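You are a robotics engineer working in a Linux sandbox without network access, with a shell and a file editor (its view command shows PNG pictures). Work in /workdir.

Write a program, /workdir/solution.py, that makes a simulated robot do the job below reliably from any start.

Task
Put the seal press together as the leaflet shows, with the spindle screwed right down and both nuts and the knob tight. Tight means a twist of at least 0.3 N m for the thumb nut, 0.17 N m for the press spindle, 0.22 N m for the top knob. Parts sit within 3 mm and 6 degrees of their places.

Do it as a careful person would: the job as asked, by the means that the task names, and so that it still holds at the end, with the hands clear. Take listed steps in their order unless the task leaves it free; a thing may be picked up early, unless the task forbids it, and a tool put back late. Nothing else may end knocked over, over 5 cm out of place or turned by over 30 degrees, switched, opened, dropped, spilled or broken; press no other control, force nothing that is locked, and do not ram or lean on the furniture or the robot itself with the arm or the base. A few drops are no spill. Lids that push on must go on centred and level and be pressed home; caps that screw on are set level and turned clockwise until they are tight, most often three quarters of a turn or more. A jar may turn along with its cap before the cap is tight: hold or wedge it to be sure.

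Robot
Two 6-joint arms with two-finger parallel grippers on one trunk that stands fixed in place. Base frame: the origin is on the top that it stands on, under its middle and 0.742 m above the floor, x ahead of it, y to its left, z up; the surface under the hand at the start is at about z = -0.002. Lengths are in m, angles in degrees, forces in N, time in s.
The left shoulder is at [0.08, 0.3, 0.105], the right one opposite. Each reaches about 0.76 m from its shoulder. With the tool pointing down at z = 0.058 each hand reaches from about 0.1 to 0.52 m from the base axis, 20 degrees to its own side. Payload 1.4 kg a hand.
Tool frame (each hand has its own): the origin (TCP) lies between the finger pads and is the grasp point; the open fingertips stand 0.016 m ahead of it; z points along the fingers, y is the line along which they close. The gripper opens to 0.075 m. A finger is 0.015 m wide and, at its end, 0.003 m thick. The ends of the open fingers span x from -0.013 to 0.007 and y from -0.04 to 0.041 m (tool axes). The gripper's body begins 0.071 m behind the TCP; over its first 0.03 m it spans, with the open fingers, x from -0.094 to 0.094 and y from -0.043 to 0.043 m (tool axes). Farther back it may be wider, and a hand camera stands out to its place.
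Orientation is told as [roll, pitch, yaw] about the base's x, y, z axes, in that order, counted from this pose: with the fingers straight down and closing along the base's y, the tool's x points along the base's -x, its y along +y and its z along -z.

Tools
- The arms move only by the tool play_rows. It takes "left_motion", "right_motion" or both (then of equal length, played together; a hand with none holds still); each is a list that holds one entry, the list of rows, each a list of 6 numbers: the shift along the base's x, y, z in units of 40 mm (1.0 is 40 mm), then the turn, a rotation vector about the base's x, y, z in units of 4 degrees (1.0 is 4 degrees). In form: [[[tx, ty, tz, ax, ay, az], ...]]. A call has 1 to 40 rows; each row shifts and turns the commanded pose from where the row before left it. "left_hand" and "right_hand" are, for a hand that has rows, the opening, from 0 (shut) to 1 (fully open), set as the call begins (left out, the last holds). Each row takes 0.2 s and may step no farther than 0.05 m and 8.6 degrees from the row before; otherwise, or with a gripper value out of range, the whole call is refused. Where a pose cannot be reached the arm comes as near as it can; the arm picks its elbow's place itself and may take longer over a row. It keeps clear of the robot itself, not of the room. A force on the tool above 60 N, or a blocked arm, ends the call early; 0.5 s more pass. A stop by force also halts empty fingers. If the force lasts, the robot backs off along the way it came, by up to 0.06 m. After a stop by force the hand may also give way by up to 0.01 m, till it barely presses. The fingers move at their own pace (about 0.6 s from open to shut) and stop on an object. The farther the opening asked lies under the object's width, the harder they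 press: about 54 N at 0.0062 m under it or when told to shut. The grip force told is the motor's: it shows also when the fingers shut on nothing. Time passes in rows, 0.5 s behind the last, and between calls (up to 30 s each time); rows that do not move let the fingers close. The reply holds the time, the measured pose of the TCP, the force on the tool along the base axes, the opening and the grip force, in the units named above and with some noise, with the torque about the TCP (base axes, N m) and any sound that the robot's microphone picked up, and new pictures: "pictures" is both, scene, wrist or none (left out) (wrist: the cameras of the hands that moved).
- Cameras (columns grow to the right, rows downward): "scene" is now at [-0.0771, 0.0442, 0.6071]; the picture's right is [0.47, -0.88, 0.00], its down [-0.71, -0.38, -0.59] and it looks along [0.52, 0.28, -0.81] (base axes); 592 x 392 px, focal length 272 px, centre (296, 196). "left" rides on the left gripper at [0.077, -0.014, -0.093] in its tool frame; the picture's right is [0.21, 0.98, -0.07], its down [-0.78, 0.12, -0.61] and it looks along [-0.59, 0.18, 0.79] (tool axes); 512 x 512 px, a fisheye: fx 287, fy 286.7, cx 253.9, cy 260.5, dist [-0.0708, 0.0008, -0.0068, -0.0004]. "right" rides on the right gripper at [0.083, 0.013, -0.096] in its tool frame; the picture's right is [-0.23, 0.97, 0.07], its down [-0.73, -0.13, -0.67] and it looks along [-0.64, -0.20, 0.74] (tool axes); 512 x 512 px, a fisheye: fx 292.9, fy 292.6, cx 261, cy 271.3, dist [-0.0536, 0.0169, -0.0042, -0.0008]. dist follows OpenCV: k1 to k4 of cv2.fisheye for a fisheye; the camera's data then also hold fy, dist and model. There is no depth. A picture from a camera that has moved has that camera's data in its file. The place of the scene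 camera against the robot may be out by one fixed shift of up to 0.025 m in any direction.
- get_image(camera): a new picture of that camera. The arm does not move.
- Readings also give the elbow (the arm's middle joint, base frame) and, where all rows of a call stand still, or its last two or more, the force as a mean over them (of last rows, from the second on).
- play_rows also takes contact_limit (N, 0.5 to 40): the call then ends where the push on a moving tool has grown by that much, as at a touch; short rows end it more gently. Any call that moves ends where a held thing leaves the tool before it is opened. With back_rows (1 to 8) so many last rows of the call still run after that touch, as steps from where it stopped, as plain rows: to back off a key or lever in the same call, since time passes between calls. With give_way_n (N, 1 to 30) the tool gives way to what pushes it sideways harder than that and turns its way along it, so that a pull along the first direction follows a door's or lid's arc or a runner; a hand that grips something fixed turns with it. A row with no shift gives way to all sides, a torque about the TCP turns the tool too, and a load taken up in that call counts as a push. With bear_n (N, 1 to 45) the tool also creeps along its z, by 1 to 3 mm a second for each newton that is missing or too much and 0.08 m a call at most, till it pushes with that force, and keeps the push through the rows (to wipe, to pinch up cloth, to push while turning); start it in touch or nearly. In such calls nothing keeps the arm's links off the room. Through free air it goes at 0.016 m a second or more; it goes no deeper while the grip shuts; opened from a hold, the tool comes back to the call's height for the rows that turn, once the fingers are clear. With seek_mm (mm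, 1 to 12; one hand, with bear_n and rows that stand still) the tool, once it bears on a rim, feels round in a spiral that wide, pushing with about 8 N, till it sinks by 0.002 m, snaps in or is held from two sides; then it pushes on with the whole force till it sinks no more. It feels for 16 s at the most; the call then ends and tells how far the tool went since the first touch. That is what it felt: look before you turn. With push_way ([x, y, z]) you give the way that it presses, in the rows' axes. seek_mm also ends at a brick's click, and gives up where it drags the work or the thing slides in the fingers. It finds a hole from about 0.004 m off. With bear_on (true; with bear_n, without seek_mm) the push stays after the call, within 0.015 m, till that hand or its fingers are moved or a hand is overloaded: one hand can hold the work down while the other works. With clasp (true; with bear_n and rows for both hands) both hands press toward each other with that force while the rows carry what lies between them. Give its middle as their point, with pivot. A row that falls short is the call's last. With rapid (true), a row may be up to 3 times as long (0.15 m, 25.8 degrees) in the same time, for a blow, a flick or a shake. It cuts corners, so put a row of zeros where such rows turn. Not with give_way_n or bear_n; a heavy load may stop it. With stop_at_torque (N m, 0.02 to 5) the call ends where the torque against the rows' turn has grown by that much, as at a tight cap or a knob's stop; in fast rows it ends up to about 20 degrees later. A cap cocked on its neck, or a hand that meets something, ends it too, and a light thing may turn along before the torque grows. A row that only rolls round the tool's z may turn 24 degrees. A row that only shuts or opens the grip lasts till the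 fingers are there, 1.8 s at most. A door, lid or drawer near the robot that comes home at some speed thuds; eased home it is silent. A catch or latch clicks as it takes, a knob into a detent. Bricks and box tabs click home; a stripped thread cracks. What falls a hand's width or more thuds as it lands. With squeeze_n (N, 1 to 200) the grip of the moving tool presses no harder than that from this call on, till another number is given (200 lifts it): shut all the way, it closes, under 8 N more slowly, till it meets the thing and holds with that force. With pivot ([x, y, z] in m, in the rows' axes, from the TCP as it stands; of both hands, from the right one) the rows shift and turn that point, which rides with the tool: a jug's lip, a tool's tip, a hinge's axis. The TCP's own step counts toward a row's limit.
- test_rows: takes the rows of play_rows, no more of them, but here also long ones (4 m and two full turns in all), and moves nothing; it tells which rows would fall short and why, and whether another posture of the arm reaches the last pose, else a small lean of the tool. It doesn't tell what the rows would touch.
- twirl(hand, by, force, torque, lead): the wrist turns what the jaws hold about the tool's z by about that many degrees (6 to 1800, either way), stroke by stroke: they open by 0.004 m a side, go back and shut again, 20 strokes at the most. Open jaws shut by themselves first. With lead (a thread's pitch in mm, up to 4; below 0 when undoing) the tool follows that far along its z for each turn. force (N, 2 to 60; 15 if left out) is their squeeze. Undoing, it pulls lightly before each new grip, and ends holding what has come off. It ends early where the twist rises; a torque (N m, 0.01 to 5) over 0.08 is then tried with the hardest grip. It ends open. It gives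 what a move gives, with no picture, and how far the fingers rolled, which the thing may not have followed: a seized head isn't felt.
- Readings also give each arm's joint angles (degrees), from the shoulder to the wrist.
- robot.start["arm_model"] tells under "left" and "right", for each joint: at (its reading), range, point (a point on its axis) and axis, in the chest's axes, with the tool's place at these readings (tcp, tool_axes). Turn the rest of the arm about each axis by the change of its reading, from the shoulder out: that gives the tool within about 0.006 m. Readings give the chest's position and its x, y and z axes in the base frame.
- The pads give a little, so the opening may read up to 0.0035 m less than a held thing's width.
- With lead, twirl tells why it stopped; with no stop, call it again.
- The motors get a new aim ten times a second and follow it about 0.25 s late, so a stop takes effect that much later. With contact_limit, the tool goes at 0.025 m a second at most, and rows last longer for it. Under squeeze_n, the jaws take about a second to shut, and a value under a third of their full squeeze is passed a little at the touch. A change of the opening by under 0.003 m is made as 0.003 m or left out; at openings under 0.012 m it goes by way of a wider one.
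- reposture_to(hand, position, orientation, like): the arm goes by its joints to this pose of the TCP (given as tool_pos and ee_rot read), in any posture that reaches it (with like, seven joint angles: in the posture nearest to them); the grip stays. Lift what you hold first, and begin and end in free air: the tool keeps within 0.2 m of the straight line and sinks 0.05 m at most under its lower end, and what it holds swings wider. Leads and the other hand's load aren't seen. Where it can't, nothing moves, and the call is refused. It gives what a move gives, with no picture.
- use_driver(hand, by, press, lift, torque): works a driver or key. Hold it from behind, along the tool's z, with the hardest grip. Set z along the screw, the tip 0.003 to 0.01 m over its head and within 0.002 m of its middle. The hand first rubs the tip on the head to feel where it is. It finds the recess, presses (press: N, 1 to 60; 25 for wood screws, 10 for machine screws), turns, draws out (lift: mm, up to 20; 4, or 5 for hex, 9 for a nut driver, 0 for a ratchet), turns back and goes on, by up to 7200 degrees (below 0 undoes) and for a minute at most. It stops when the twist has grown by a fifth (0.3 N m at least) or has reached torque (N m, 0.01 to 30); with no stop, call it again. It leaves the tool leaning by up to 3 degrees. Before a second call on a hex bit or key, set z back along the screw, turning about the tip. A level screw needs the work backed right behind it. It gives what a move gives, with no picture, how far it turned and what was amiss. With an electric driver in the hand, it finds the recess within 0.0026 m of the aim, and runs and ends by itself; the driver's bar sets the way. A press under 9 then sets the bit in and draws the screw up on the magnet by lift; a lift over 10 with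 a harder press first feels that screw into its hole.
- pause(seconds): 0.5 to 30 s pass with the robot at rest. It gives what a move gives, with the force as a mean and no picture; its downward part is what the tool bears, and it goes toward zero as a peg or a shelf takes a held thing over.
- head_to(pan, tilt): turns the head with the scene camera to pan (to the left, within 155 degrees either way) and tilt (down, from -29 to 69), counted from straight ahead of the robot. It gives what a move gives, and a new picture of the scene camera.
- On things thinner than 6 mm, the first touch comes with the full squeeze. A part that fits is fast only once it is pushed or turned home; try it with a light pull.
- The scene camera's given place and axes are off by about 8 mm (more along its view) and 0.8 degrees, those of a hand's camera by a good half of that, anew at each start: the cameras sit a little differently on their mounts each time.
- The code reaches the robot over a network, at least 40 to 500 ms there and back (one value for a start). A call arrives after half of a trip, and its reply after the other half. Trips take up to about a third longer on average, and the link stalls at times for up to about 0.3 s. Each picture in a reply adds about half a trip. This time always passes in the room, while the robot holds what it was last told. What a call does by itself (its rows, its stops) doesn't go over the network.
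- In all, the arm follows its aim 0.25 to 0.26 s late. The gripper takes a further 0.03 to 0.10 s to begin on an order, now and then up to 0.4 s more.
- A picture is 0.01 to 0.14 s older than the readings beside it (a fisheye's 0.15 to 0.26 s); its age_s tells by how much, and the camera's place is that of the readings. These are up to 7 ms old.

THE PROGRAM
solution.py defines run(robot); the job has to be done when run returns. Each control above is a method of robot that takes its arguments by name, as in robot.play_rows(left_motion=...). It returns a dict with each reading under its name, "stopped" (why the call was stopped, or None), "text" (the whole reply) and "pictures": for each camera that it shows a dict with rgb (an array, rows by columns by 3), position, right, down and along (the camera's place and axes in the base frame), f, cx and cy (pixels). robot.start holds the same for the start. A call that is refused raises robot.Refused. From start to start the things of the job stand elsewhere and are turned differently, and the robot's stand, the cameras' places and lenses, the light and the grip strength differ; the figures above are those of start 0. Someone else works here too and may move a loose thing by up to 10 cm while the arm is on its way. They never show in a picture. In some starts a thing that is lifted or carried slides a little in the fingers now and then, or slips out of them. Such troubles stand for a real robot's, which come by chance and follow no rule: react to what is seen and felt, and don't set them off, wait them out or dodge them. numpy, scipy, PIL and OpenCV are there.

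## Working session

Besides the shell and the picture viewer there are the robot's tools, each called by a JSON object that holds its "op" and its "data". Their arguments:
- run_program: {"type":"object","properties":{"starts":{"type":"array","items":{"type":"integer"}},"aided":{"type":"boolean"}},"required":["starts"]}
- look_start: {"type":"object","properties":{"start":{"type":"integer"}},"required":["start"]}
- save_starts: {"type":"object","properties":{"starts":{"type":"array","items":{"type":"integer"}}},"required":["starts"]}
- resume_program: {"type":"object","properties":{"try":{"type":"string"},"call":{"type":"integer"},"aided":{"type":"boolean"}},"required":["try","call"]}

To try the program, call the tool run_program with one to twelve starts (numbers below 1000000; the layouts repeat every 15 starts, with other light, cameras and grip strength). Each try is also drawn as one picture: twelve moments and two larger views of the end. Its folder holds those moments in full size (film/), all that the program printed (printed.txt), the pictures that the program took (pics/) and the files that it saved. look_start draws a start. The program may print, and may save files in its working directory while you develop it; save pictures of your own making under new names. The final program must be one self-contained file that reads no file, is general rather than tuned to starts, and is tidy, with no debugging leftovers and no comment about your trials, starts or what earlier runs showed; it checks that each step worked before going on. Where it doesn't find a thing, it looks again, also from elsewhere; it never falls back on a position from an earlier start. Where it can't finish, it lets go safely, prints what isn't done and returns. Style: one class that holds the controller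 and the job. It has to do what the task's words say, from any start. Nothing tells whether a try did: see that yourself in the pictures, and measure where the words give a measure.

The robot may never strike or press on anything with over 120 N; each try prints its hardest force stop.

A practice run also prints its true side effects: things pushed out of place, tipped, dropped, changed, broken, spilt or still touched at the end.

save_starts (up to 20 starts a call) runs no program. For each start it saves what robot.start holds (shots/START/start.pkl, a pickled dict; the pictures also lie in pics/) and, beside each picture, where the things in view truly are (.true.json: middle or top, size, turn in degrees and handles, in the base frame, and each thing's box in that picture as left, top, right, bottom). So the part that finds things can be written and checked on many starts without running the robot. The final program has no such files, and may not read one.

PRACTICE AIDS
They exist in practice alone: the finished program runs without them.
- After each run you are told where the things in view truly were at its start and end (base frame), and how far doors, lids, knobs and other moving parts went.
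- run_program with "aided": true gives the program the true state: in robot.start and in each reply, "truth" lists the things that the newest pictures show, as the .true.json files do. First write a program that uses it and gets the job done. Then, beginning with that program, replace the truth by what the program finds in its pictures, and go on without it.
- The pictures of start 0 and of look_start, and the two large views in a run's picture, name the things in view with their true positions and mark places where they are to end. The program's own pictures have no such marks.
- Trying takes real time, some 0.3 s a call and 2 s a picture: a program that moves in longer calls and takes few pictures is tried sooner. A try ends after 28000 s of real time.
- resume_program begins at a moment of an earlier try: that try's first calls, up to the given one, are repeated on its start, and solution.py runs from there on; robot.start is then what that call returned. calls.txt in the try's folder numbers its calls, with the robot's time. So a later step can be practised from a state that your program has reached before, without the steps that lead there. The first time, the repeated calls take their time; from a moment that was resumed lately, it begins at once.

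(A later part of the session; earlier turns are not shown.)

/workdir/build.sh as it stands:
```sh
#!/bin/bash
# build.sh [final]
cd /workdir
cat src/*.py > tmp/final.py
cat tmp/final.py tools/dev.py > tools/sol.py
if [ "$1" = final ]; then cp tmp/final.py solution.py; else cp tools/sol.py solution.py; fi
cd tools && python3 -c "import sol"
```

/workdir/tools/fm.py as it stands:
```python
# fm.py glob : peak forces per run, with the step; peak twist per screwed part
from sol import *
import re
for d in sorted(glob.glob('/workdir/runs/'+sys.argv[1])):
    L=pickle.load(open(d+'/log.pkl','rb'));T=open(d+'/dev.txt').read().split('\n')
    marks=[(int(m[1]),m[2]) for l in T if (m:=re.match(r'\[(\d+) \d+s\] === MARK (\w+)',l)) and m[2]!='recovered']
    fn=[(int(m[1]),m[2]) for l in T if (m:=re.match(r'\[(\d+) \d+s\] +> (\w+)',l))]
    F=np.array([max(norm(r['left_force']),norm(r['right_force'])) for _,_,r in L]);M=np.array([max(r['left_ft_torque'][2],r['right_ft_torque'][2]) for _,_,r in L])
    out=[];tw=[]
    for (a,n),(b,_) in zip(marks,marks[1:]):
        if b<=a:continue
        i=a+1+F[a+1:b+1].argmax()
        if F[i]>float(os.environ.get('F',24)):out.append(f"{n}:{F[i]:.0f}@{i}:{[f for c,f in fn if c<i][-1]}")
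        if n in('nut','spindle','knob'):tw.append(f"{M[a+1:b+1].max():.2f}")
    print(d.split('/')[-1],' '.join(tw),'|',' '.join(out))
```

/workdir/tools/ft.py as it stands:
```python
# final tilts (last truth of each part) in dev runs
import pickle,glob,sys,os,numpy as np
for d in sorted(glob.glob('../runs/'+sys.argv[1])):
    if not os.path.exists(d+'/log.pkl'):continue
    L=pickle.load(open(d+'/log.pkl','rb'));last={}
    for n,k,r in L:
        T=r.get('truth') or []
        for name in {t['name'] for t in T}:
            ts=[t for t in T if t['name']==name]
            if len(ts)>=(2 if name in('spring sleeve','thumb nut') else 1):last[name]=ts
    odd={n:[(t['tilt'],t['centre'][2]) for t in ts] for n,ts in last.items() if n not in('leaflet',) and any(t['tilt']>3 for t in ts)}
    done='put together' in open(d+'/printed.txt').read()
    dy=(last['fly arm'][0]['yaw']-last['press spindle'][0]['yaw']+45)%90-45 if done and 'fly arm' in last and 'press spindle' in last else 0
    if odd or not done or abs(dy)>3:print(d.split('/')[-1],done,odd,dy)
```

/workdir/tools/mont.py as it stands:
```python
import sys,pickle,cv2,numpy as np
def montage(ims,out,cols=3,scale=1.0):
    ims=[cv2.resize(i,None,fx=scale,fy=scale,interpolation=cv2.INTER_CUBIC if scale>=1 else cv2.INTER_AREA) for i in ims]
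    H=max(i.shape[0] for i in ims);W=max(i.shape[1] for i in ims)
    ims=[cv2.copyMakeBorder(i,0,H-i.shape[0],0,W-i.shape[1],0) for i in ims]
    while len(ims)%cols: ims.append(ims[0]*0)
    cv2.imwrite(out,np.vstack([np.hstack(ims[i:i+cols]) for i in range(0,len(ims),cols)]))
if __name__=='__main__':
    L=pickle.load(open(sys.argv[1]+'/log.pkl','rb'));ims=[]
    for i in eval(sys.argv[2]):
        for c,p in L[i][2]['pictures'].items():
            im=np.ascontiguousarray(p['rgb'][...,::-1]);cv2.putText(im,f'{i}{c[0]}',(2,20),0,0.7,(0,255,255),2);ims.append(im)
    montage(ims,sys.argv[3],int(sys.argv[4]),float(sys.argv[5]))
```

```bash
cd /workdir/tools; export OMP_NUM_THREADS=1; python3 fm.py '067*' | cut -c1-220; python3 ft.py '067*' | cut -c1-200; grep "DIE ring" ../runs/067_start22[25]/dev.txt | cut -c18-140
```

```text
067_start215 0.59 0.75 0.72 0.62 | 
067_start216 0.76 0.79 1.05 0.67 | 
067_start217 0.78 0.89 0.93 0.78 | 
067_start218 0.79 0.76 1.02 0.72 | 
067_start219 0.82 0.92 0.72 0.74 | 
067_start220 0.83 0.82 1.22 0.74 | 
067_start221 0.84 0.85 0.96 0.67 | 
067_start222 0.75 0.73 0.83 0.74 | 
067_start223 0.93 0.89 0.97 0.64 | 
067_start224 0.74 0.77 0.60 0.68 | 
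067_start225 0.83 0.79 0.82 0.64 | nut:25@589:is_fast
067_start226 0.85 0.80 0.96 0.68 | 
067_start221 True {'spindle block': [(180, 0.018)]} 2.0
067_start223 True {'spindle block': [(180, 0.015)]} 0.0
222/dev.txt:[38 70s] DIE ring 15.4 tilt [0.1 -2.] 2.0 z 17.1 88.0 tilt 0
222/dev.txt:[40 73s] DIE ring 6.6 tilt [0.3 -1.8] 1.9 z 17.1 88.0 tilt 0
222/dev.txt:[42 80s] DIE ring 3.2 tilt [-0.4 -0.9] 1.0 z 16.9 88.0 tilt 0
225/dev.txt:[81 144s] DIE ring 0.2 tilt [-1.4 0.6] 1.5 z 14.6 141.0 tilt 180
225/dev.txt:[83 148s] DIE ring -0.0 tilt [-1.4 0.5] 1.5 z 15.0 141.0 tilt 180
225/dev.txt:[85 154s] DIE ring -0.1 tilt [1. 0.3] 1.0 z 15.1 141.0 tilt 180
225/dev.txt:[250 407s] DIE ring 6.6 tilt [0.4 -0.2] 0.4 z 16.2 154.0 tilt 0
225/dev.txt:[252 411s] DIE ring 11.9 tilt [1. -0.6] 1.2 z 16.4 154.0 tilt 0
225/dev.txt:[254 418s] DIE ring 3.0 tilt [1.3 -0.6] 1.4 z 16.7 154.0 tilt 0
```

```bash
cd /workdir && ./build.sh final && awk 'length>120' solution.py | wc -l && wc -l solution.py && cp solution.py tmp/final_068.py && grep -nE "truth|open\(|dev|DEBUG|pickle|import " solution.py | head -30 && python -c "import ast;ast.parse(open('solution.py').read());print('ok')" && diff tmp/final_064.py solution.py
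```

```text
0
2002 solution.py
8:from contextlib import suppress
9:from itertools import product
10:from types import SimpleNamespace as Record
12:import cv2
13:import numpy as np
14:from scipy.spatial import ConvexHull
15:from scipy.spatial.transform import Rotation
752:    def develop(self, shot, arm=None):
769:        return self.develop(self.reply["pictures"][arm.hand], arm)
1111:        return self.develop(self.reply["pictures"]["scene"])
ok
453c453
< ARM_BEADS = {1: beads((0, 0, 130), (0, 0, 264), 3, 42), 2: beads((-60, 0, 0), (-60, 0, 245), 6, 38),
---
> ARM_BEADS = {1: beads((0, 0, 170), (0, 0, 264), 3, 42), 2: beads((-60, 0, 0), (-60, 0, 245), 6, 38),
1511c1511,1512
<             if room.min() > min(room[0], 0.003) - 0.003:
---
>             before, reaches = norm((places[[0, -1], None] @ grasps @ inverse(HAND))[..., :2, 3] - arm.foot[:2])
>             if room.min() > min(room[0], 0.003) - 0.003 and reaches.min() < max(before.min() + 0.003, 0.5):
1513d1513
<                 reaches = norm((places[-1] @ grasps @ inverse(HAND))[:, :2, 3] - arm.foot[:2])
1563,1567c1563,1569
<         """Pushes a part to a better place, with the fingers as a fork, and tells whether that could be done."""
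<         heights = (0.009, 0.02) if self.middle(thing)[2] > 0.019 else (0.009,)
<         veers, tilts, rolls, backs, heights = np.array(list(product(
<             np.array([-120, -60, -25, 0, 25, 60, 120]) * DEG, np.array([8, 22, 35, 45, 55]) * DEG,
<             np.arange(4) * np.pi / 2, (0.012, 0.02, 0.03, 0.045), heights))).T
---
>         """Pushes a part to a better place, with the fingers as a fork, and tells whether that could be done.
>         Where they can't get down behind it, they bear lightly on its far edge and rake it in."""
>         height = self.middle(thing)[2] - self.table_height
>         forks = product((-120, -60, -25, 0, 25, 60, 120), (8, 22, 35, 45, 55), (0, 90, 180, 270), (12, 20, 30, 45),
>                         (9, 20) if height > 0.019 else (9,), [0])
>         rakes = product((-12, 0, 12), (55, 62), (90, 270), (14, 20), [height / MM + 5], [9])
>         veers, tilts, rolls, backs, heights, dips = (np.array([*forks, *rakes]) * np.repeat([DEG, MM], 3)).T
1574,1575c1576,1577
<                 cost = self.rate(arm, tools, 0.045 * Z, FORK)
<                 cost += 3 * tilts + 2 * np.abs(np.sin(rolls)) + 100 * heights + 30 * backs
---
>                 cost = self.rate(arm, shift(z=dips) @ tools, 0.045 * Z, FORK)
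>                 cost += 3 * tilts + 2 * np.abs(np.sin(rolls)) + 100 * heights + 30 * backs + 5000 * dips
```

{"op": "run_program", "data": {"starts": [227,228,230,231,232,233,234,235,236,237,238,239]}}

```text
start 227: the program ran to its end; ended at 1271 s after 669 calls; force stops 0; side effects: none; picture: runs/068_start227/film.png
truly, at the start (base frame, m): counter die middle [0.285, -0.45, 0.0], turned -60.0 degrees; spring sleeve middle [0.129, 0.124, 0.008], turned 12.0 degrees; spring sleeve middle [0.202, -0.15, 0.008], turned 24.0 degrees; die plate middle [0.205, 0.199, 0.008], turned -66.0 degrees; press bridge middle [0.407, 0.152, 0.002], turned 68.0 degrees; fly arm middle [0.435, -0.304, 0.004], turned -74.0 degrees; thumb nut middle [0.182, -0.206, -0.001], turned -84.0 degrees; thumb nut middle [0.217, -0.393, -0.001], turned -99.0 degrees; press spindle middle [0.274, -0.291, 0.006], turned 162.0 degrees; top knob middle [0.329, -0.026, 0.005], turned 150.0 degrees; spindle block middle [0.322, -0.36, 0.008], turned -39.0 degrees; leaflet middle [0.59, -0.272, 0.126], turned -86.0 degrees
truly, at the end (base frame, m): counter die middle [0.28, -0.163, 0.016], turned 0.0 degrees; spring sleeve middle [0.281, -0.103, 0.029], turned -17.0 degrees; spring sleeve middle [0.281, -0.224, 0.029], turned -55.0 degrees; die plate middle [0.281, -0.163, 0.049], turned -89.0 degrees; press bridge middle [0.281, -0.163, 0.084], turned 90.0 degrees; fly arm middle [0.28, -0.162, 0.128], turned 23.0 degrees; thumb nut middle [0.281, -0.223, 0.098], turned 48.0 degrees; thumb nut middle [0.281, -0.102, 0.098], turned 176.0 degrees; press spindle middle [0.281, -0.163, 0.099], turned -66.0 degrees; top knob middle [0.281, -0.163, 0.138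], turned 173.0 degrees; spindle block middle [0.332, -0.361, 0.008], turned -47.0 degrees; leaflet middle [0.59, -0.272, 0.126], turned -86.0 degrees
Trouble: the die is not where it was.
The seal press is put together.

start 228: the program ran to its end; ended at 1283 s after 737 calls; force stops 0; side effects: none; picture: runs/068_start228/film.png
truly, at the start (base frame, m): counter die middle [0.211, -0.237, 0.007], turned -135.0 degrees; spring sleeve middle [0.346, -0.497, 0.015], turned 87.0 degrees; spring sleeve middle [0.163, 0.009, 0.015], turned -61.0 degrees; die plate middle [0.43, -0.106, 0.015], turned -154.0 degrees; press bridge middle [0.222, 0.254, 0.009], turned -57.0 degrees; fly arm middle [0.49, -0.261, 0.011], turned -96.0 degrees; thumb nut middle [0.314, 0.162, 0.006], turned -79.0 degrees; thumb nut middle [0.191, -0.397, 0.006], turned -86.0 degrees; press spindle middle [0.326, -0.385, 0.013], turned 143.0 degrees; top knob middle [0.086, 0.015, 0.012], turned 138.0 degrees; spindle block middle [0.37, -0.282, 0.015], turned -81.0 degrees; leaflet middle [0.622, -0.007, 0.122], turned -84.0 degrees
truly, at the end (base frame, m): counter die middle [0.31, -0.098, 0.023], turned -113.0 degrees; spring sleeve middle [0.305, -0.033, 0.038], turned 180.0 degrees; spring sleeve middle [0.316, -0.161, 0.038], turned 137.0 degrees; die plate middle [0.31, -0.098, 0.058], turned -84.0 degrees; press bridge middle [0.31, -0.097, 0.096], turned -85.0 degrees; fly arm middle [0.31, -0.097, 0.143], turned -114.0 degrees; thumb nut middle [0.316, -0.161, 0.111], turned 50.0 degrees; thumb nut middle [0.304, -0.033, 0.111], turned -168.0 degrees; press spindle middle [0.31, -0.097, 0.112], turned 156.0 degrees; top knob middle [0.31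, -0.097, 0.153], turned -97.0 degrees; spindle block middle [0.37, -0.282, 0.015], turned -81.0 degrees
The seal press is put together.

start 230: the program ran to its end; ended at 1424 s after 725 calls; force stops 0; side effects: none; picture: runs/068_start230/film.png
truly, at the start (base frame, m): counter die middle [0.387, -0.062, 0.003], turned 96.0 degrees; spring sleeve middle [0.611, -0.351, 0.011], turned 87.0 degrees; spring sleeve middle [0.348, 0.103, 0.011], turned 4.0 degrees; die plate middle [0.212, -0.172, 0.011], turned -55.0 degrees; press bridge middle [0.235, 0.207, 0.005], turned 44.0 degrees; fly arm middle [0.516, -0.134, 0.008], turned -43.0 degrees; thumb nut middle [0.408, -0.155, 0.002], turned -49.0 degrees; thumb nut middle [0.353, -0.292, 0.002], turned -6.0 degrees; press spindle middle [0.446, -0.263, 0.033], turned 62.0 degrees; top knob middle [0.239, 0.016, 0.008], turned 142.0 degrees; spindle block middle [0.446, -0.263, 0.012], turned -39.0 degrees; leaflet middle [0.54, 0.13, 0.121], turned -52.0 degrees
truly, at the end (base frame, m): counter die middle [0.31, -0.131, 0.019], turned 87.0 degrees; spring sleeve middle [0.273, -0.083, 0.033], turned 142.0 degrees; spring sleeve middle [0.348, -0.179, 0.033], turned -170.0 degrees; die plate middle [0.31, -0.13, 0.053], turned 128.0 degrees; press bridge middle [0.311, -0.131, 0.088], turned -51.0 degrees; fly arm middle [0.311, -0.13, 0.133], turned 54.0 degrees; thumb nut middle [0.349, -0.178, 0.103], turned -46.0 degrees; thumb nut middle [0.272, -0.083, 0.103], turned 30.0 degrees; press spindle middle [0.311, -0.131, 0.104], turned -38.0 degrees; top knob middle [0.311, -0.131, 0.144], turned 99.0 degrees; spindle block middle [0.447, -0.263, 0.012], turned -39.0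 degrees
Trouble: the nut is not in the fingers.
The seal press is put together.

start 231: the program ran to its end; ended at 1231 s after 690 calls; force stops 0; side effects: none; picture: runs/068_start231/film.png
truly, at the start (base frame, m): counter die middle [0.391, 0.502, 0.002], turned -108.0 degrees; spring sleeve middle [0.128, 0.117, 0.009], turned 46.0 degrees; spring sleeve middle [0.246, -0.142, 0.009], turned 171.0 degrees; die plate middle [0.119, 0.528, 0.009], turned 140.0 degrees; press bridge middle [0.198, 0.405, 0.004], turned 167.0 degrees; fly arm middle [0.37, 0.152, 0.006], turned 125.0 degrees; thumb nut middle [0.132, -0.017, 0.001], turned -54.0 degrees; thumb nut middle [0.246, 0.011, 0.001], turned 98.0 degrees; press spindle middle [0.325, -0.035, 0.03], turned -30.0 degrees; top knob middle [0.396, 0.306, 0.006], turned 93.0 degrees; leaflet middle [0.599, 0.12, 0.135], turned -88.0 degrees; spindle block middle [0.325, -0.035, 0.01], turned -55.0 degrees
truly, at the end (base frame, m): counter die middle [0.262, 0.192, 0.017], turned -159.0 degrees; spring sleeve middle [0.263, 0.251, 0.03], turned -119.0 degrees; die plate middle [0.262, 0.192, 0.049], turned 90.0 degrees; press bridge middle [0.263, 0.192, 0.084], turned 89.0 degrees; fly arm middle [0.263, 0.192, 0.127], turned 107.0 degrees; thumb nut middle [0.263, 0.251, 0.098], turned 109.0 degrees; thumb nut middle [0.262, 0.133, 0.098], turned -109.0 degrees; press spindle middle [0.263, 0.192, 0.099], turned -73.0 degrees; top knob middle [0.263, 0.192, 0.137], turned -157.0 degrees; spindle block middle [0.327, -0.038, 0.01], turned -54.0 degrees
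Trouble: the plate is not where it was.
The seal press is put together.

start 232: the program ran to its end; ended at 1361 s after 760 calls; force stops 0; side effects: none; picture: runs/068_start232/film.png
truly, at the start (base frame, m): counter die middle [0.469, -0.339, 0.007], turned -168.0 degrees; spring sleeve middle [0.114, -0.125, 0.015], turned 160.0 degrees; spring sleeve middle [0.714, -0.287, 0.015], turned -159.0 degrees; die plate middle [0.148, 0.004, 0.015], turned -56.0 degrees; press bridge middle [0.224, 0.128, 0.009], turned -61.0 degrees; fly arm middle [0.27, -0.292, 0.011], turned -52.0 degrees; thumb nut middle [0.295, -0.194, 0.006], turned -138.0 degrees; thumb nut middle [0.449, -0.117, 0.006], turned 138.0 degrees; press spindle middle [0.536, -0.175, 0.014], turned -16.0 degrees; top knob middle [0.324, -0.031, 0.012], turned 123.0 degrees; spindle block middle [0.505, -0.255, 0.016], turned -47.0 degrees; leaflet middle [0.62, 0.058, 0.126], turned -46.0 degrees
truly, at the end (base frame, m): counter die middle [0.339, -0.14, 0.023], turned -116.0 degrees; spring sleeve middle [0.386, -0.183, 0.038], turned 122.0 degrees; spring sleeve middle [0.292, -0.097, 0.038], turned -136.0 degrees; die plate middle [0.338, -0.14, 0.058], turned 137.0 degrees; press bridge middle [0.339, -0.14, 0.095], turned 138.0 degrees; fly arm middle [0.34, -0.141, 0.141], turned -31.0 degrees; thumb nut middle [0.385, -0.183, 0.11], turned -115.0 degrees; press spindle middle [0.339, -0.14, 0.111], turned -31.0 degrees; top knob middle [0.339, -0.14, 0.152], turned 76.0 degrees; spindle block middle [0.505, -0.255, 0.016], turned -47.0 degrees
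The seal press is put together.

start 233: the program ran to its end; ended at 1227 s after 651 calls; force stops 0; side effects: none; picture: runs/068_start233/film.png
truly, at the start (base frame, m): counter die middle [0.62, -0.306, -0.001], turned 92.0 degrees; spring sleeve middle [0.172, -0.124, 0.007], turned -172.0 degrees; spring sleeve middle [0.237, 0.183, 0.007], turned -78.0 degrees; die plate middle [0.255, 0.071, 0.007], turned 94.0 degrees; press bridge middle [0.412, -0.039, 0.001], turned 21.0 degrees; fly arm middle [0.64, -0.176, 0.003], turned 127.0 degrees; thumb nut middle [0.36, -0.267, -0.002], turned 170.0 degrees; thumb nut middle [0.333, -0.333, -0.002], turned 118.0 degrees; press spindle middle [0.487, -0.093, 0.027], turned 66.0 degrees; top knob middle [0.252, -0.24, 0.004], turned 144.0 degrees; spindle block middle [0.487, -0.093, 0.007], turned -25.0 degrees; leaflet middle [0.581, 0.097, 0.123], turned -42.0 degrees
truly, at the end (base frame, m): counter die middle [0.315, -0.12, 0.014], turned 126.0 degrees; spring sleeve middle [0.356, -0.161, 0.027], turned 127.0 degrees; spring sleeve middle [0.274, -0.08, 0.027], turned -59.0 degrees; die plate middle [0.315, -0.121, 0.045], turned -45.0 degrees; press bridge middle [0.315, -0.121, 0.079], turned -45.0 degrees; fly arm middle [0.316, -0.121, 0.121], turned 155.0 degrees; thumb nut middle [0.356, -0.161, 0.093], turned 129.0 degrees; thumb nut middle [0.274, -0.08, 0.093], turned 97.0 degrees; press spindle middle [0.315, -0.121, 0.093], turned 155.0 degrees; top knob middle [0.315, -0.121, 0.131], turned 91.0 degrees
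Trouble: the sleeve is not where it was.
The seal press is put together.

start 234: the program ran to its end; ended at 1210 s after 675 calls; force stops 0; side effects: none; picture: runs/068_start234/film.png
truly, at the start (base frame, m): counter die middle [0.137, 0.217, 0.001], turned -115.0 degrees; spring sleeve middle [0.322, 0.116, 0.009], turned -2.0 degrees; spring sleeve middle [0.178, -0.019, 0.009], turned 123.0 degrees; die plate middle [0.363, 0.521, 0.009], turned -5.0 degrees; press bridge middle [0.672, 0.302, 0.003], turned 101.0 degrees; fly arm middle [0.181, 0.356, 0.006], turned -49.0 degrees; thumb nut middle [0.297, 0.418, 0.0], turned 141.0 degrees; thumb nut middle [0.128, 0.07, 0.0], turned -145.0 degrees; press spindle middle [0.395, 0.113, 0.008], turned 157.0 degrees; top knob middle [0.439, 0.325, 0.006], turned 68.0 degrees; leaflet middle [0.537, 0.022, 0.115], turned -137.0 degrees; spindle block middle [0.209, 0.074, 0.01], turned -145.0 degrees
truly, at the end (base frame, m): counter die middle [0.333, 0.232, 0.017], turned -155.0 degrees; spring sleeve middle [0.286, 0.188, 0.032], turned -3.0 degrees; die plate middle [0.332, 0.231, 0.052], turned 44.0 degrees; press bridge middle [0.332, 0.231, 0.088], turned -137.0 degrees; fly arm middle [0.332, 0.231, 0.135], turned -60.0 degrees; thumb nut middle [0.286, 0.188, 0.104], turned 16.0 degrees; thumb nut middle [0.378, 0.274, 0.104], turned -114.0 degrees; press spindle middle [0.332, 0.231, 0.105], turned -60.0 degrees; top knob middle [0.332, 0.231, 0.145], turned -173.0 degrees; spindle block middle [0.209, 0.074, 0.01], turned -145.0 degrees
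The seal press is put together.

start 235: the program ran to its end; ended at 1257 s after 700 calls; force stops 0; side effects: none; picture: runs/068_start235/film.png
truly, at the start (base frame, m): counter die middle [0.096, 0.003, 0.005], turned -123.0 degrees; spring sleeve middle [0.167, 0.353, 0.013], turned -7.0 degrees; spring sleeve middle [0.654, 0.269, 0.013], turned 40.0 degrees; die plate middle [0.517, 0.397, 0.013], turned 158.0 degrees; press bridge middle [0.4, 0.494, 0.007], turned -173.0 degrees; fly arm middle [0.205, -0.097, 0.009], turned 61.0 degrees; thumb nut middle [0.17, 0.127, 0.004], turned 145.0 degrees; thumb nut middle [0.091, 0.115, 0.004], turned -99.0 degrees; press spindle middle [0.316, 0.027, 0.034], turned -170.0 degrees; top knob middle [0.255, 0.252, 0.01], turned 85.0 degrees; spindle block middle [0.316, 0.027, 0.013], turned -156.0 degrees; leaflet middle [0.596, 0.014, 0.139], turned -135.0 degrees
truly, at the end (base frame, m): counter die middle [0.317, 0.211, 0.021], turned -95.0 degrees; spring sleeve middle [0.273, 0.167, 0.035], turned -117.0 degrees; die plate middle [0.317, 0.21, 0.055], turned -135.0 degrees; press bridge middle [0.317, 0.211, 0.091], turned -135.0 degrees; fly arm middle [0.316, 0.211, 0.136], turned -133.0 degrees; thumb nut middle [0.273, 0.167, 0.106], turned -86.0 degrees; thumb nut middle [0.361, 0.254, 0.106], turned 70.0 degrees; press spindle middle [0.317, 0.211, 0.106], turned 48.0 degrees; top knob middle [0.317, 0.211, 0.147], turned -153.0 degrees; spindle block middle [0.317, 0.026, 0.013], turned -156.0 degrees
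The seal press is put together.

start 236: the program ran to its end; ended at 1641 s after 885 calls; force stops 0; side effects: none; picture: runs/068_start236/film.png
truly, at the start (base frame, m): counter die middle [0.524, -0.326, 0.009], turned 15.0 degrees; spring sleeve middle [0.133, -0.016, 0.017], turned 29.0 degrees; spring sleeve middle [0.669, -0.254, 0.017], turned 30.0 degrees; die plate middle [0.308, 0.097, 0.017], turned 152.0 degrees; press bridge middle [0.115, -0.135, 0.011], turned 148.0 degrees; fly arm middle [0.468, -0.057, 0.014], turned 168.0 degrees; thumb nut middle [0.192, 0.053, 0.008], turned 45.0 degrees; thumb nut middle [0.571, -0.267, 0.008], turned -21.0 degrees; press spindle middle [0.596, -0.141, 0.016], turned 15.0 degrees; top knob middle [0.246, 0.244, 0.014], turned -96.0 degrees; spindle block middle [0.494, -0.224, 0.018], turned -17.0 degrees; leaflet middle [0.553, 0.114, 0.134], turned -42.0 degrees
truly, at the end (base frame, m): counter die middle [0.337, -0.133, 0.026], turned 47.0 degrees; spring sleeve middle [0.388, -0.175, 0.04], turned -23.0 degrees; spring sleeve middle [0.289, -0.092, 0.04], turned 92.0 degrees; die plate middle [0.338, -0.133, 0.061], turned -41.0 degrees; press bridge middle [0.338, -0.133, 0.099], turned -41.0 degrees; fly arm middle [0.338, -0.133, 0.146], turned 177.0 degrees; thumb nut middle [0.387, -0.175, 0.114], turned -6.0 degrees; thumb nut middle [0.289, -0.091, 0.114], turned 0.0 degrees; press spindle middle [0.338, -0.133, 0.115], turned 86.0 degrees; top knob middle [0.338, -0.133, 0.157], turned -30.0 degrees; spindle block middle [0.494, -0.224, 0.018], turned -17.0 degrees
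The seal press is put together.

start 237: the program ran to its end; ended at 1244 s after 737 calls; force stops 0; side effects: none; picture: runs/068_start237/film.png
truly, at the start (base frame, m): counter die middle [0.521, -0.504, 0.005], turned 30.0 degrees; spring sleeve middle [0.174, 0.084, 0.013], turned -28.0 degrees; die plate middle [0.448, -0.115, 0.013], turned -54.0 degrees; press bridge middle [0.165, -0.096, 0.007], turned -152.0 degrees; fly arm middle [0.738, -0.32, 0.01], turned -104.0 degrees; thumb nut middle [0.258, -0.364, 0.004], turned 70.0 degrees; thumb nut middle [0.07, 0.048, 0.004], turned -2.0 degrees; press spindle middle [0.531, -0.459, 0.012], turned 108.0 degrees; top knob middle [0.256, 0.004, 0.01], turned 149.0 degrees; spindle block middle [0.536, -0.349, 0.014], turned -69.0 degrees; leaflet middle [0.587, -0.007, 0.133], turned -54.0 degrees
truly, at the end (base frame, m): counter die middle [0.355, -0.21, 0.021], turned 97.0 degrees; spring sleeve middle [0.317, -0.163, 0.035], turned 176.0 degrees; spring sleeve middle [0.394, -0.258, 0.035], turned -108.0 degrees; die plate middle [0.355, -0.21, 0.055], turned -51.0 degrees; press bridge middle [0.356, -0.21, 0.09], turned 129.0 degrees; fly arm middle [0.356, -0.21, 0.135], turned -131.0 degrees; thumb nut middle [0.394, -0.257, 0.105], turned -8.0 degrees; thumb nut middle [0.316, -0.163, 0.105], turned -176.0 degrees; press spindle middle [0.356, -0.21, 0.105], turned -132.0 degrees; top knob middle [0.356, -0.21, 0.145], turned 152.0 degrees; spindle block middle [0.536, -0.349, 0.014], turned -69.0 degrees
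The seal press is put together.

start 238: the program ran to its end; ended at 1413 s after 658 calls; force stops 0; side effects: none; picture: runs/068_start238/film.png
truly, at the start (base frame, m): counter die middle [0.11, 0.085, 0.006], turned -139.0 degrees; spring sleeve middle [0.07, -0.089, 0.014], turned 166.0 degrees; spring sleeve middle [0.486, -0.433, 0.014], turned 65.0 degrees; die plate middle [0.497, -0.27, 0.014], turned -88.0 degrees; press bridge middle [0.316, 0.217, 0.008], turned -145.0 degrees; fly arm middle [0.421, -0.078, 0.011], turned 57.0 degrees; thumb nut middle [0.262, -0.279, 0.005], turned -168.0 degrees; thumb nut middle [0.33, -0.388, 0.005], turned -103.0 degrees; press spindle middle [0.411, -0.215, 0.013], turned 3.0 degrees; top knob middle [0.204, -0.08, 0.011], turned -142.0 degrees; spindle block middle [0.348, -0.308, 0.015], turned 36.0 degrees; leaflet middle [0.654, -0.142, 0.133], turned -85.0 degrees
truly, at the end (base frame, m): counter die middle [0.298, -0.118, 0.022], turned 166.0 degrees; spring sleeve middle [0.303, -0.18, 0.036], turned 124.0 degrees; spring sleeve middle [0.292, -0.055, 0.036], turned 126.0 degrees; die plate middle [0.297, -0.118, 0.056], turned -85.0 degrees; press bridge middle [0.298, -0.117, 0.092], turned -85.0 degrees; fly arm middle [0.298, -0.117, 0.138], turned 82.0 degrees; thumb nut middle [0.303, -0.179, 0.107], turned -22.0 degrees; thumb nut middle [0.292, -0.056, 0.107], turned 79.0 degrees; press spindle middle [0.298, -0.117, 0.108], turned 172.0 degrees; top knob middle [0.298, -0.117, 0.148], turned 41.0 degrees; spindle block middle [0.348, -0.308, 0.015], turned 36.0 degrees
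Trouble: the spindle is not where it was.
The seal press is put together.

start 239: the program ran to its end; ended at 1158 s after 639 calls; force stops 0; side effects: none; picture: runs/068_start239/film.png
truly, at the start (base frame, m): counter die middle [0.171, 0.14, 0.003], turned -99.0 degrees; spring sleeve middle [0.386, -0.004, 0.011], turned 90.0 degrees; spring sleeve middle [0.069, -0.088, 0.011], turned -91.0 degrees; die plate middle [0.555, 0.245, 0.011], turned -116.0 degrees; press bridge middle [0.404, 0.475, 0.005], turned 44.0 degrees; fly arm middle [0.221, -0.136, 0.007], turned -145.0 degrees; thumb nut middle [0.475, 0.094, 0.002], turned -92.0 degrees; thumb nut middle [0.07, 0.127, 0.002], turned -120.0 degrees; press spindle middle [0.265, 0.01, 0.009], turned -110.0 degrees; top knob middle [0.412, 0.295, 0.008], turned -52.0 degrees; leaflet middle [0.543, -0.081, 0.134], turned -139.0 degrees; spindle block middle [0.185, 0.001, 0.011], turned -92.0 degrees
truly, at the end (base frame, m): counter die middle [0.311, 0.152, 0.019], turned -66.0 degrees; spring sleeve middle [0.265, 0.111, 0.033], turned 37.0 degrees; die plate middle [0.311, 0.151, 0.053], turned 41.0 degrees; press bridge middle [0.311, 0.152, 0.089], turned 41.0 degrees; fly arm middle [0.311, 0.152, 0.134], turned -71.0 degrees; thumb nut middle [0.264, 0.111, 0.104], turned 102.0 degrees; thumb nut middle [0.358, 0.193, 0.104], turned 131.0 degrees; press spindle middle [0.311, 0.152, 0.105], turned 109.0 degrees; top knob middle [0.311, 0.152, 0.145], turned 135.0 degrees; spindle block middle [0.185, 0.001, 0.011], turned -92.0 degrees
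Trouble: the fingers met something at the nut.
The seal press is put together.
```

```bash
cd /workdir && ls runs/068_start227 runs/068_start227/film && for s in 227 228 230 231 232 233 234 235 236 237 238 239; do echo "== $s"; cat runs/068_start$s/printed.txt | cut -c1-200; grep -ciE "thud|crack" runs/068_start$s/calls.txt; done; head -3 runs/068_start227/calls.txt | cut -c1-400; cat tools/fm.py
```

```text
runs/068_start227:
calls.txt
film
film.png
pics
printed.txt
solution.py

runs/068_start227/film:
00_0s.png
01_45s.png
02_90s.png
03_130s.png
04_211s.png
05_294s.png
06_455s.png
07_628s.png
08_778s.png
09_911s.png
10_1126s.png
11_1271s.png
== 227
Trouble: the die is not where it was.
The seal press is put together.
0
== 228
The seal press is put together.
0
== 230
Trouble: the nut is not in the fingers.
The seal press is put together.
0
== 231
Trouble: the plate is not where it was.
The seal press is put together.
0
== 232
The seal press is put together.
0
== 233
Trouble: the sleeve is not where it was.
The seal press is put together.
0
== 234
The seal press is put together.
0
== 235
The seal press is put together.
0
== 236
The seal press is put together.
0
== 237
The seal press is put together.
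0
== 238
Trouble: the spindle is not where it was.
The seal press is put together.
0
== 239
Trouble: the fingers met something at the nut.
The seal press is put together.
0
1 2.3 s play_rows
2 4.6 s play_rows
3 6.0 s head_to
# fm.py glob : peak forces per run, with the step; peak twist per screwed part
from sol import *
import re
for d in sorted(glob.glob('/workdir/runs/'+sys.argv[1])):
    L=pickle.load(open(d+'/log.pkl','rb'));T=open(d+'/dev.txt').read().split('\n')
    marks=[(int(m[1]),m[2]) for l in T if (m:=re.match(r'\[(\d+) \d+s\] === MARK (\w+)',l)) and m[2]!='recovered']
    fn=[(int(m[1]),m[2]) for l in T if (m:=re.match(r'\[(\d+) \d+s\] +> (\w+)',l))]
    F=np.array([max(norm(r['left_force']),norm(r['right_force'])) for _,_,r in L]);M=np.array([max(r['left_ft_torque'][2],r['right_ft_torque'][2]) for _,_,r in L])
    out=[];tw=[]
    for (a,n),(b,_) in zip(marks,marks[1:]):
        if b<=a:continue
        i=a+1+F[a+1:b+1].argmax()
        if F[i]>float(os.environ.get('F',24)):out.append(f"{n}:{F[i]:.0f}@{i}:{[f for c,f in fn if c<i][-1]}")
        if n in('nut','spindle','knob'):tw.append(f"{M[a+1:b+1].max():.2f}")
    print(d.split('/')[-1],' '.join(tw),'|',' '.join(out))
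```

View /workdir/runs/068_start232/film.png

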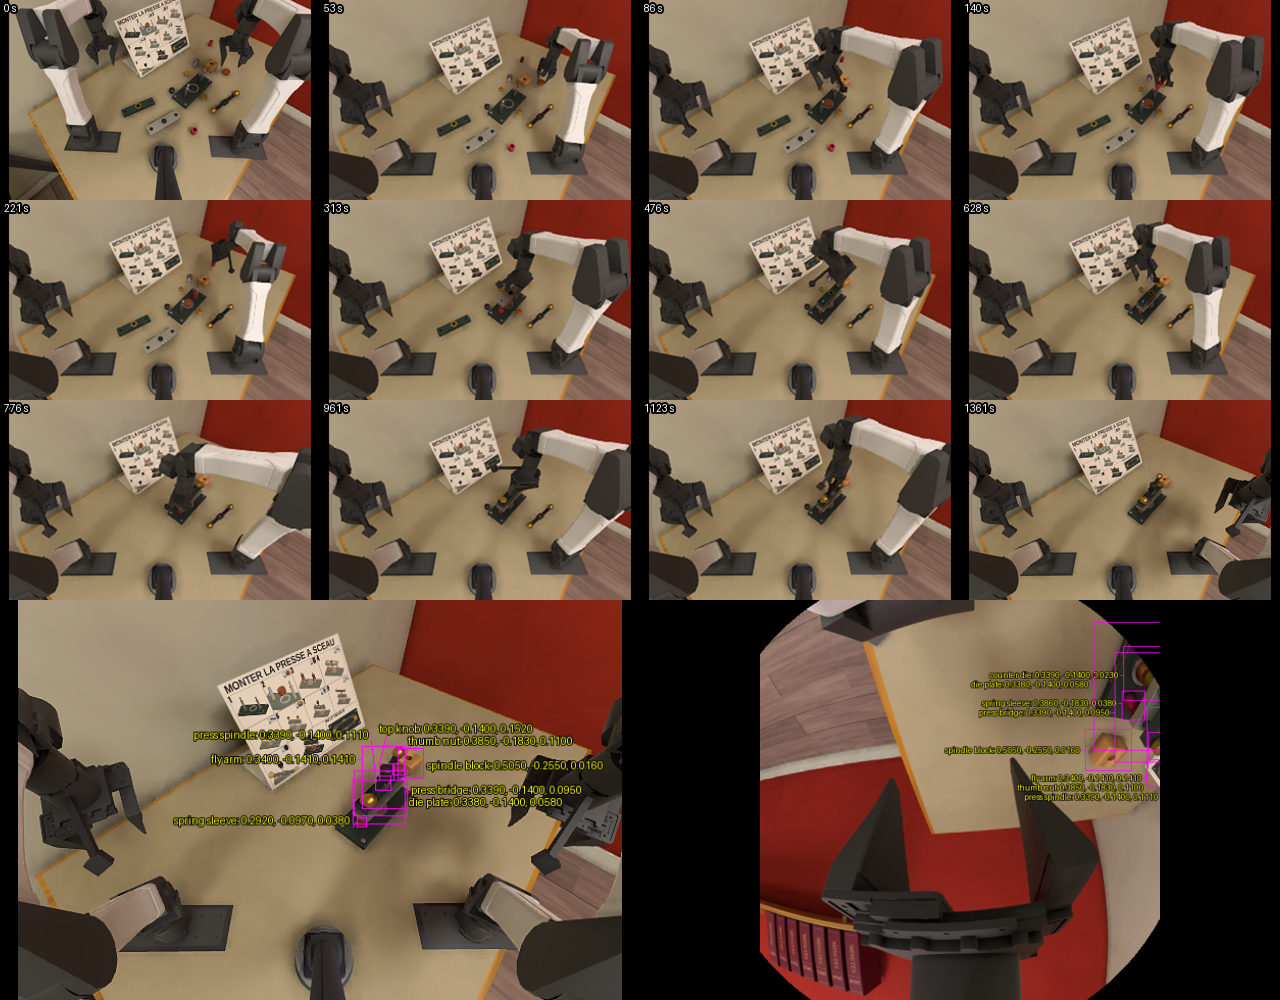

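```bash
cd /workdir && python -c "
from PIL import Image
print(Image.open('runs/068_start232/film.png').size, Image.open('runs/068_start232/film/00_0s.png').size)"; for s in 227 230 231 232 234 235 239; do ls runs/068_start$s/pics | grep -c png; done; cat tools/pm.py
```

```text
(1280, 1000) (640, 400)
122
119
121
123
120
124
116
import sys,glob,os,cv2
from mont import montage
run,lo,hi,cols,sc=sys.argv[1],int(sys.argv[2]),int(sys.argv[3]),int(sys.argv[4]),float(sys.argv[5])
fs=sorted(glob.glob(f'/workdir/runs/{run}/pics/*.png'),key=lambda f:int(os.path.basename(f).split('_')[0]))
ims=[]
for f in fs:
    n=int(os.path.basename(f).split('_')[0])
    if lo<=n<=hi:
        im=cv2.imread(f); im=cv2.resize(im,(512,int(512*im.shape[0]/im.shape[1]))); cv2.putText(im,os.path.basename(f)[:-4],(4,34),0,1.2,(0,255,255),3); ims.append(im)
montage(ims,'/workdir/tmp/a.png',cols,sc); print(len(ims))
```

```bash
cd /workdir/tools && cat > /workdir/tmp/last.py <<'E'
import glob,os,cv2,sys
sys.path.insert(0,'/workdir/tools')
from mont import montage
for name,ss in (('a',(227,228,230,231,232,233)),('b',(234,235,236,237,238,239))):
    ims=[]
    for s in ss:
        fs=sorted(glob.glob(f'/workdir/runs/068_start{s}/pics/*.png'),key=lambda f:int(os.path.basename(f).split('_')[0]))
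        fs=[f for f in fs if 'scene' not in f][-2:]
        for f in fs:
            im=cv2.imread(f); cv2.putText(im,f'{s} '+os.path.basename(f)[:-4],(4,30),0,1,(0,255,255),2); ims.append(im)
    montage(ims,f'/workdir/tmp/{name}.png',4,0.9)
E
python /workdir/tmp/last.py
```

```text
(no output)
```

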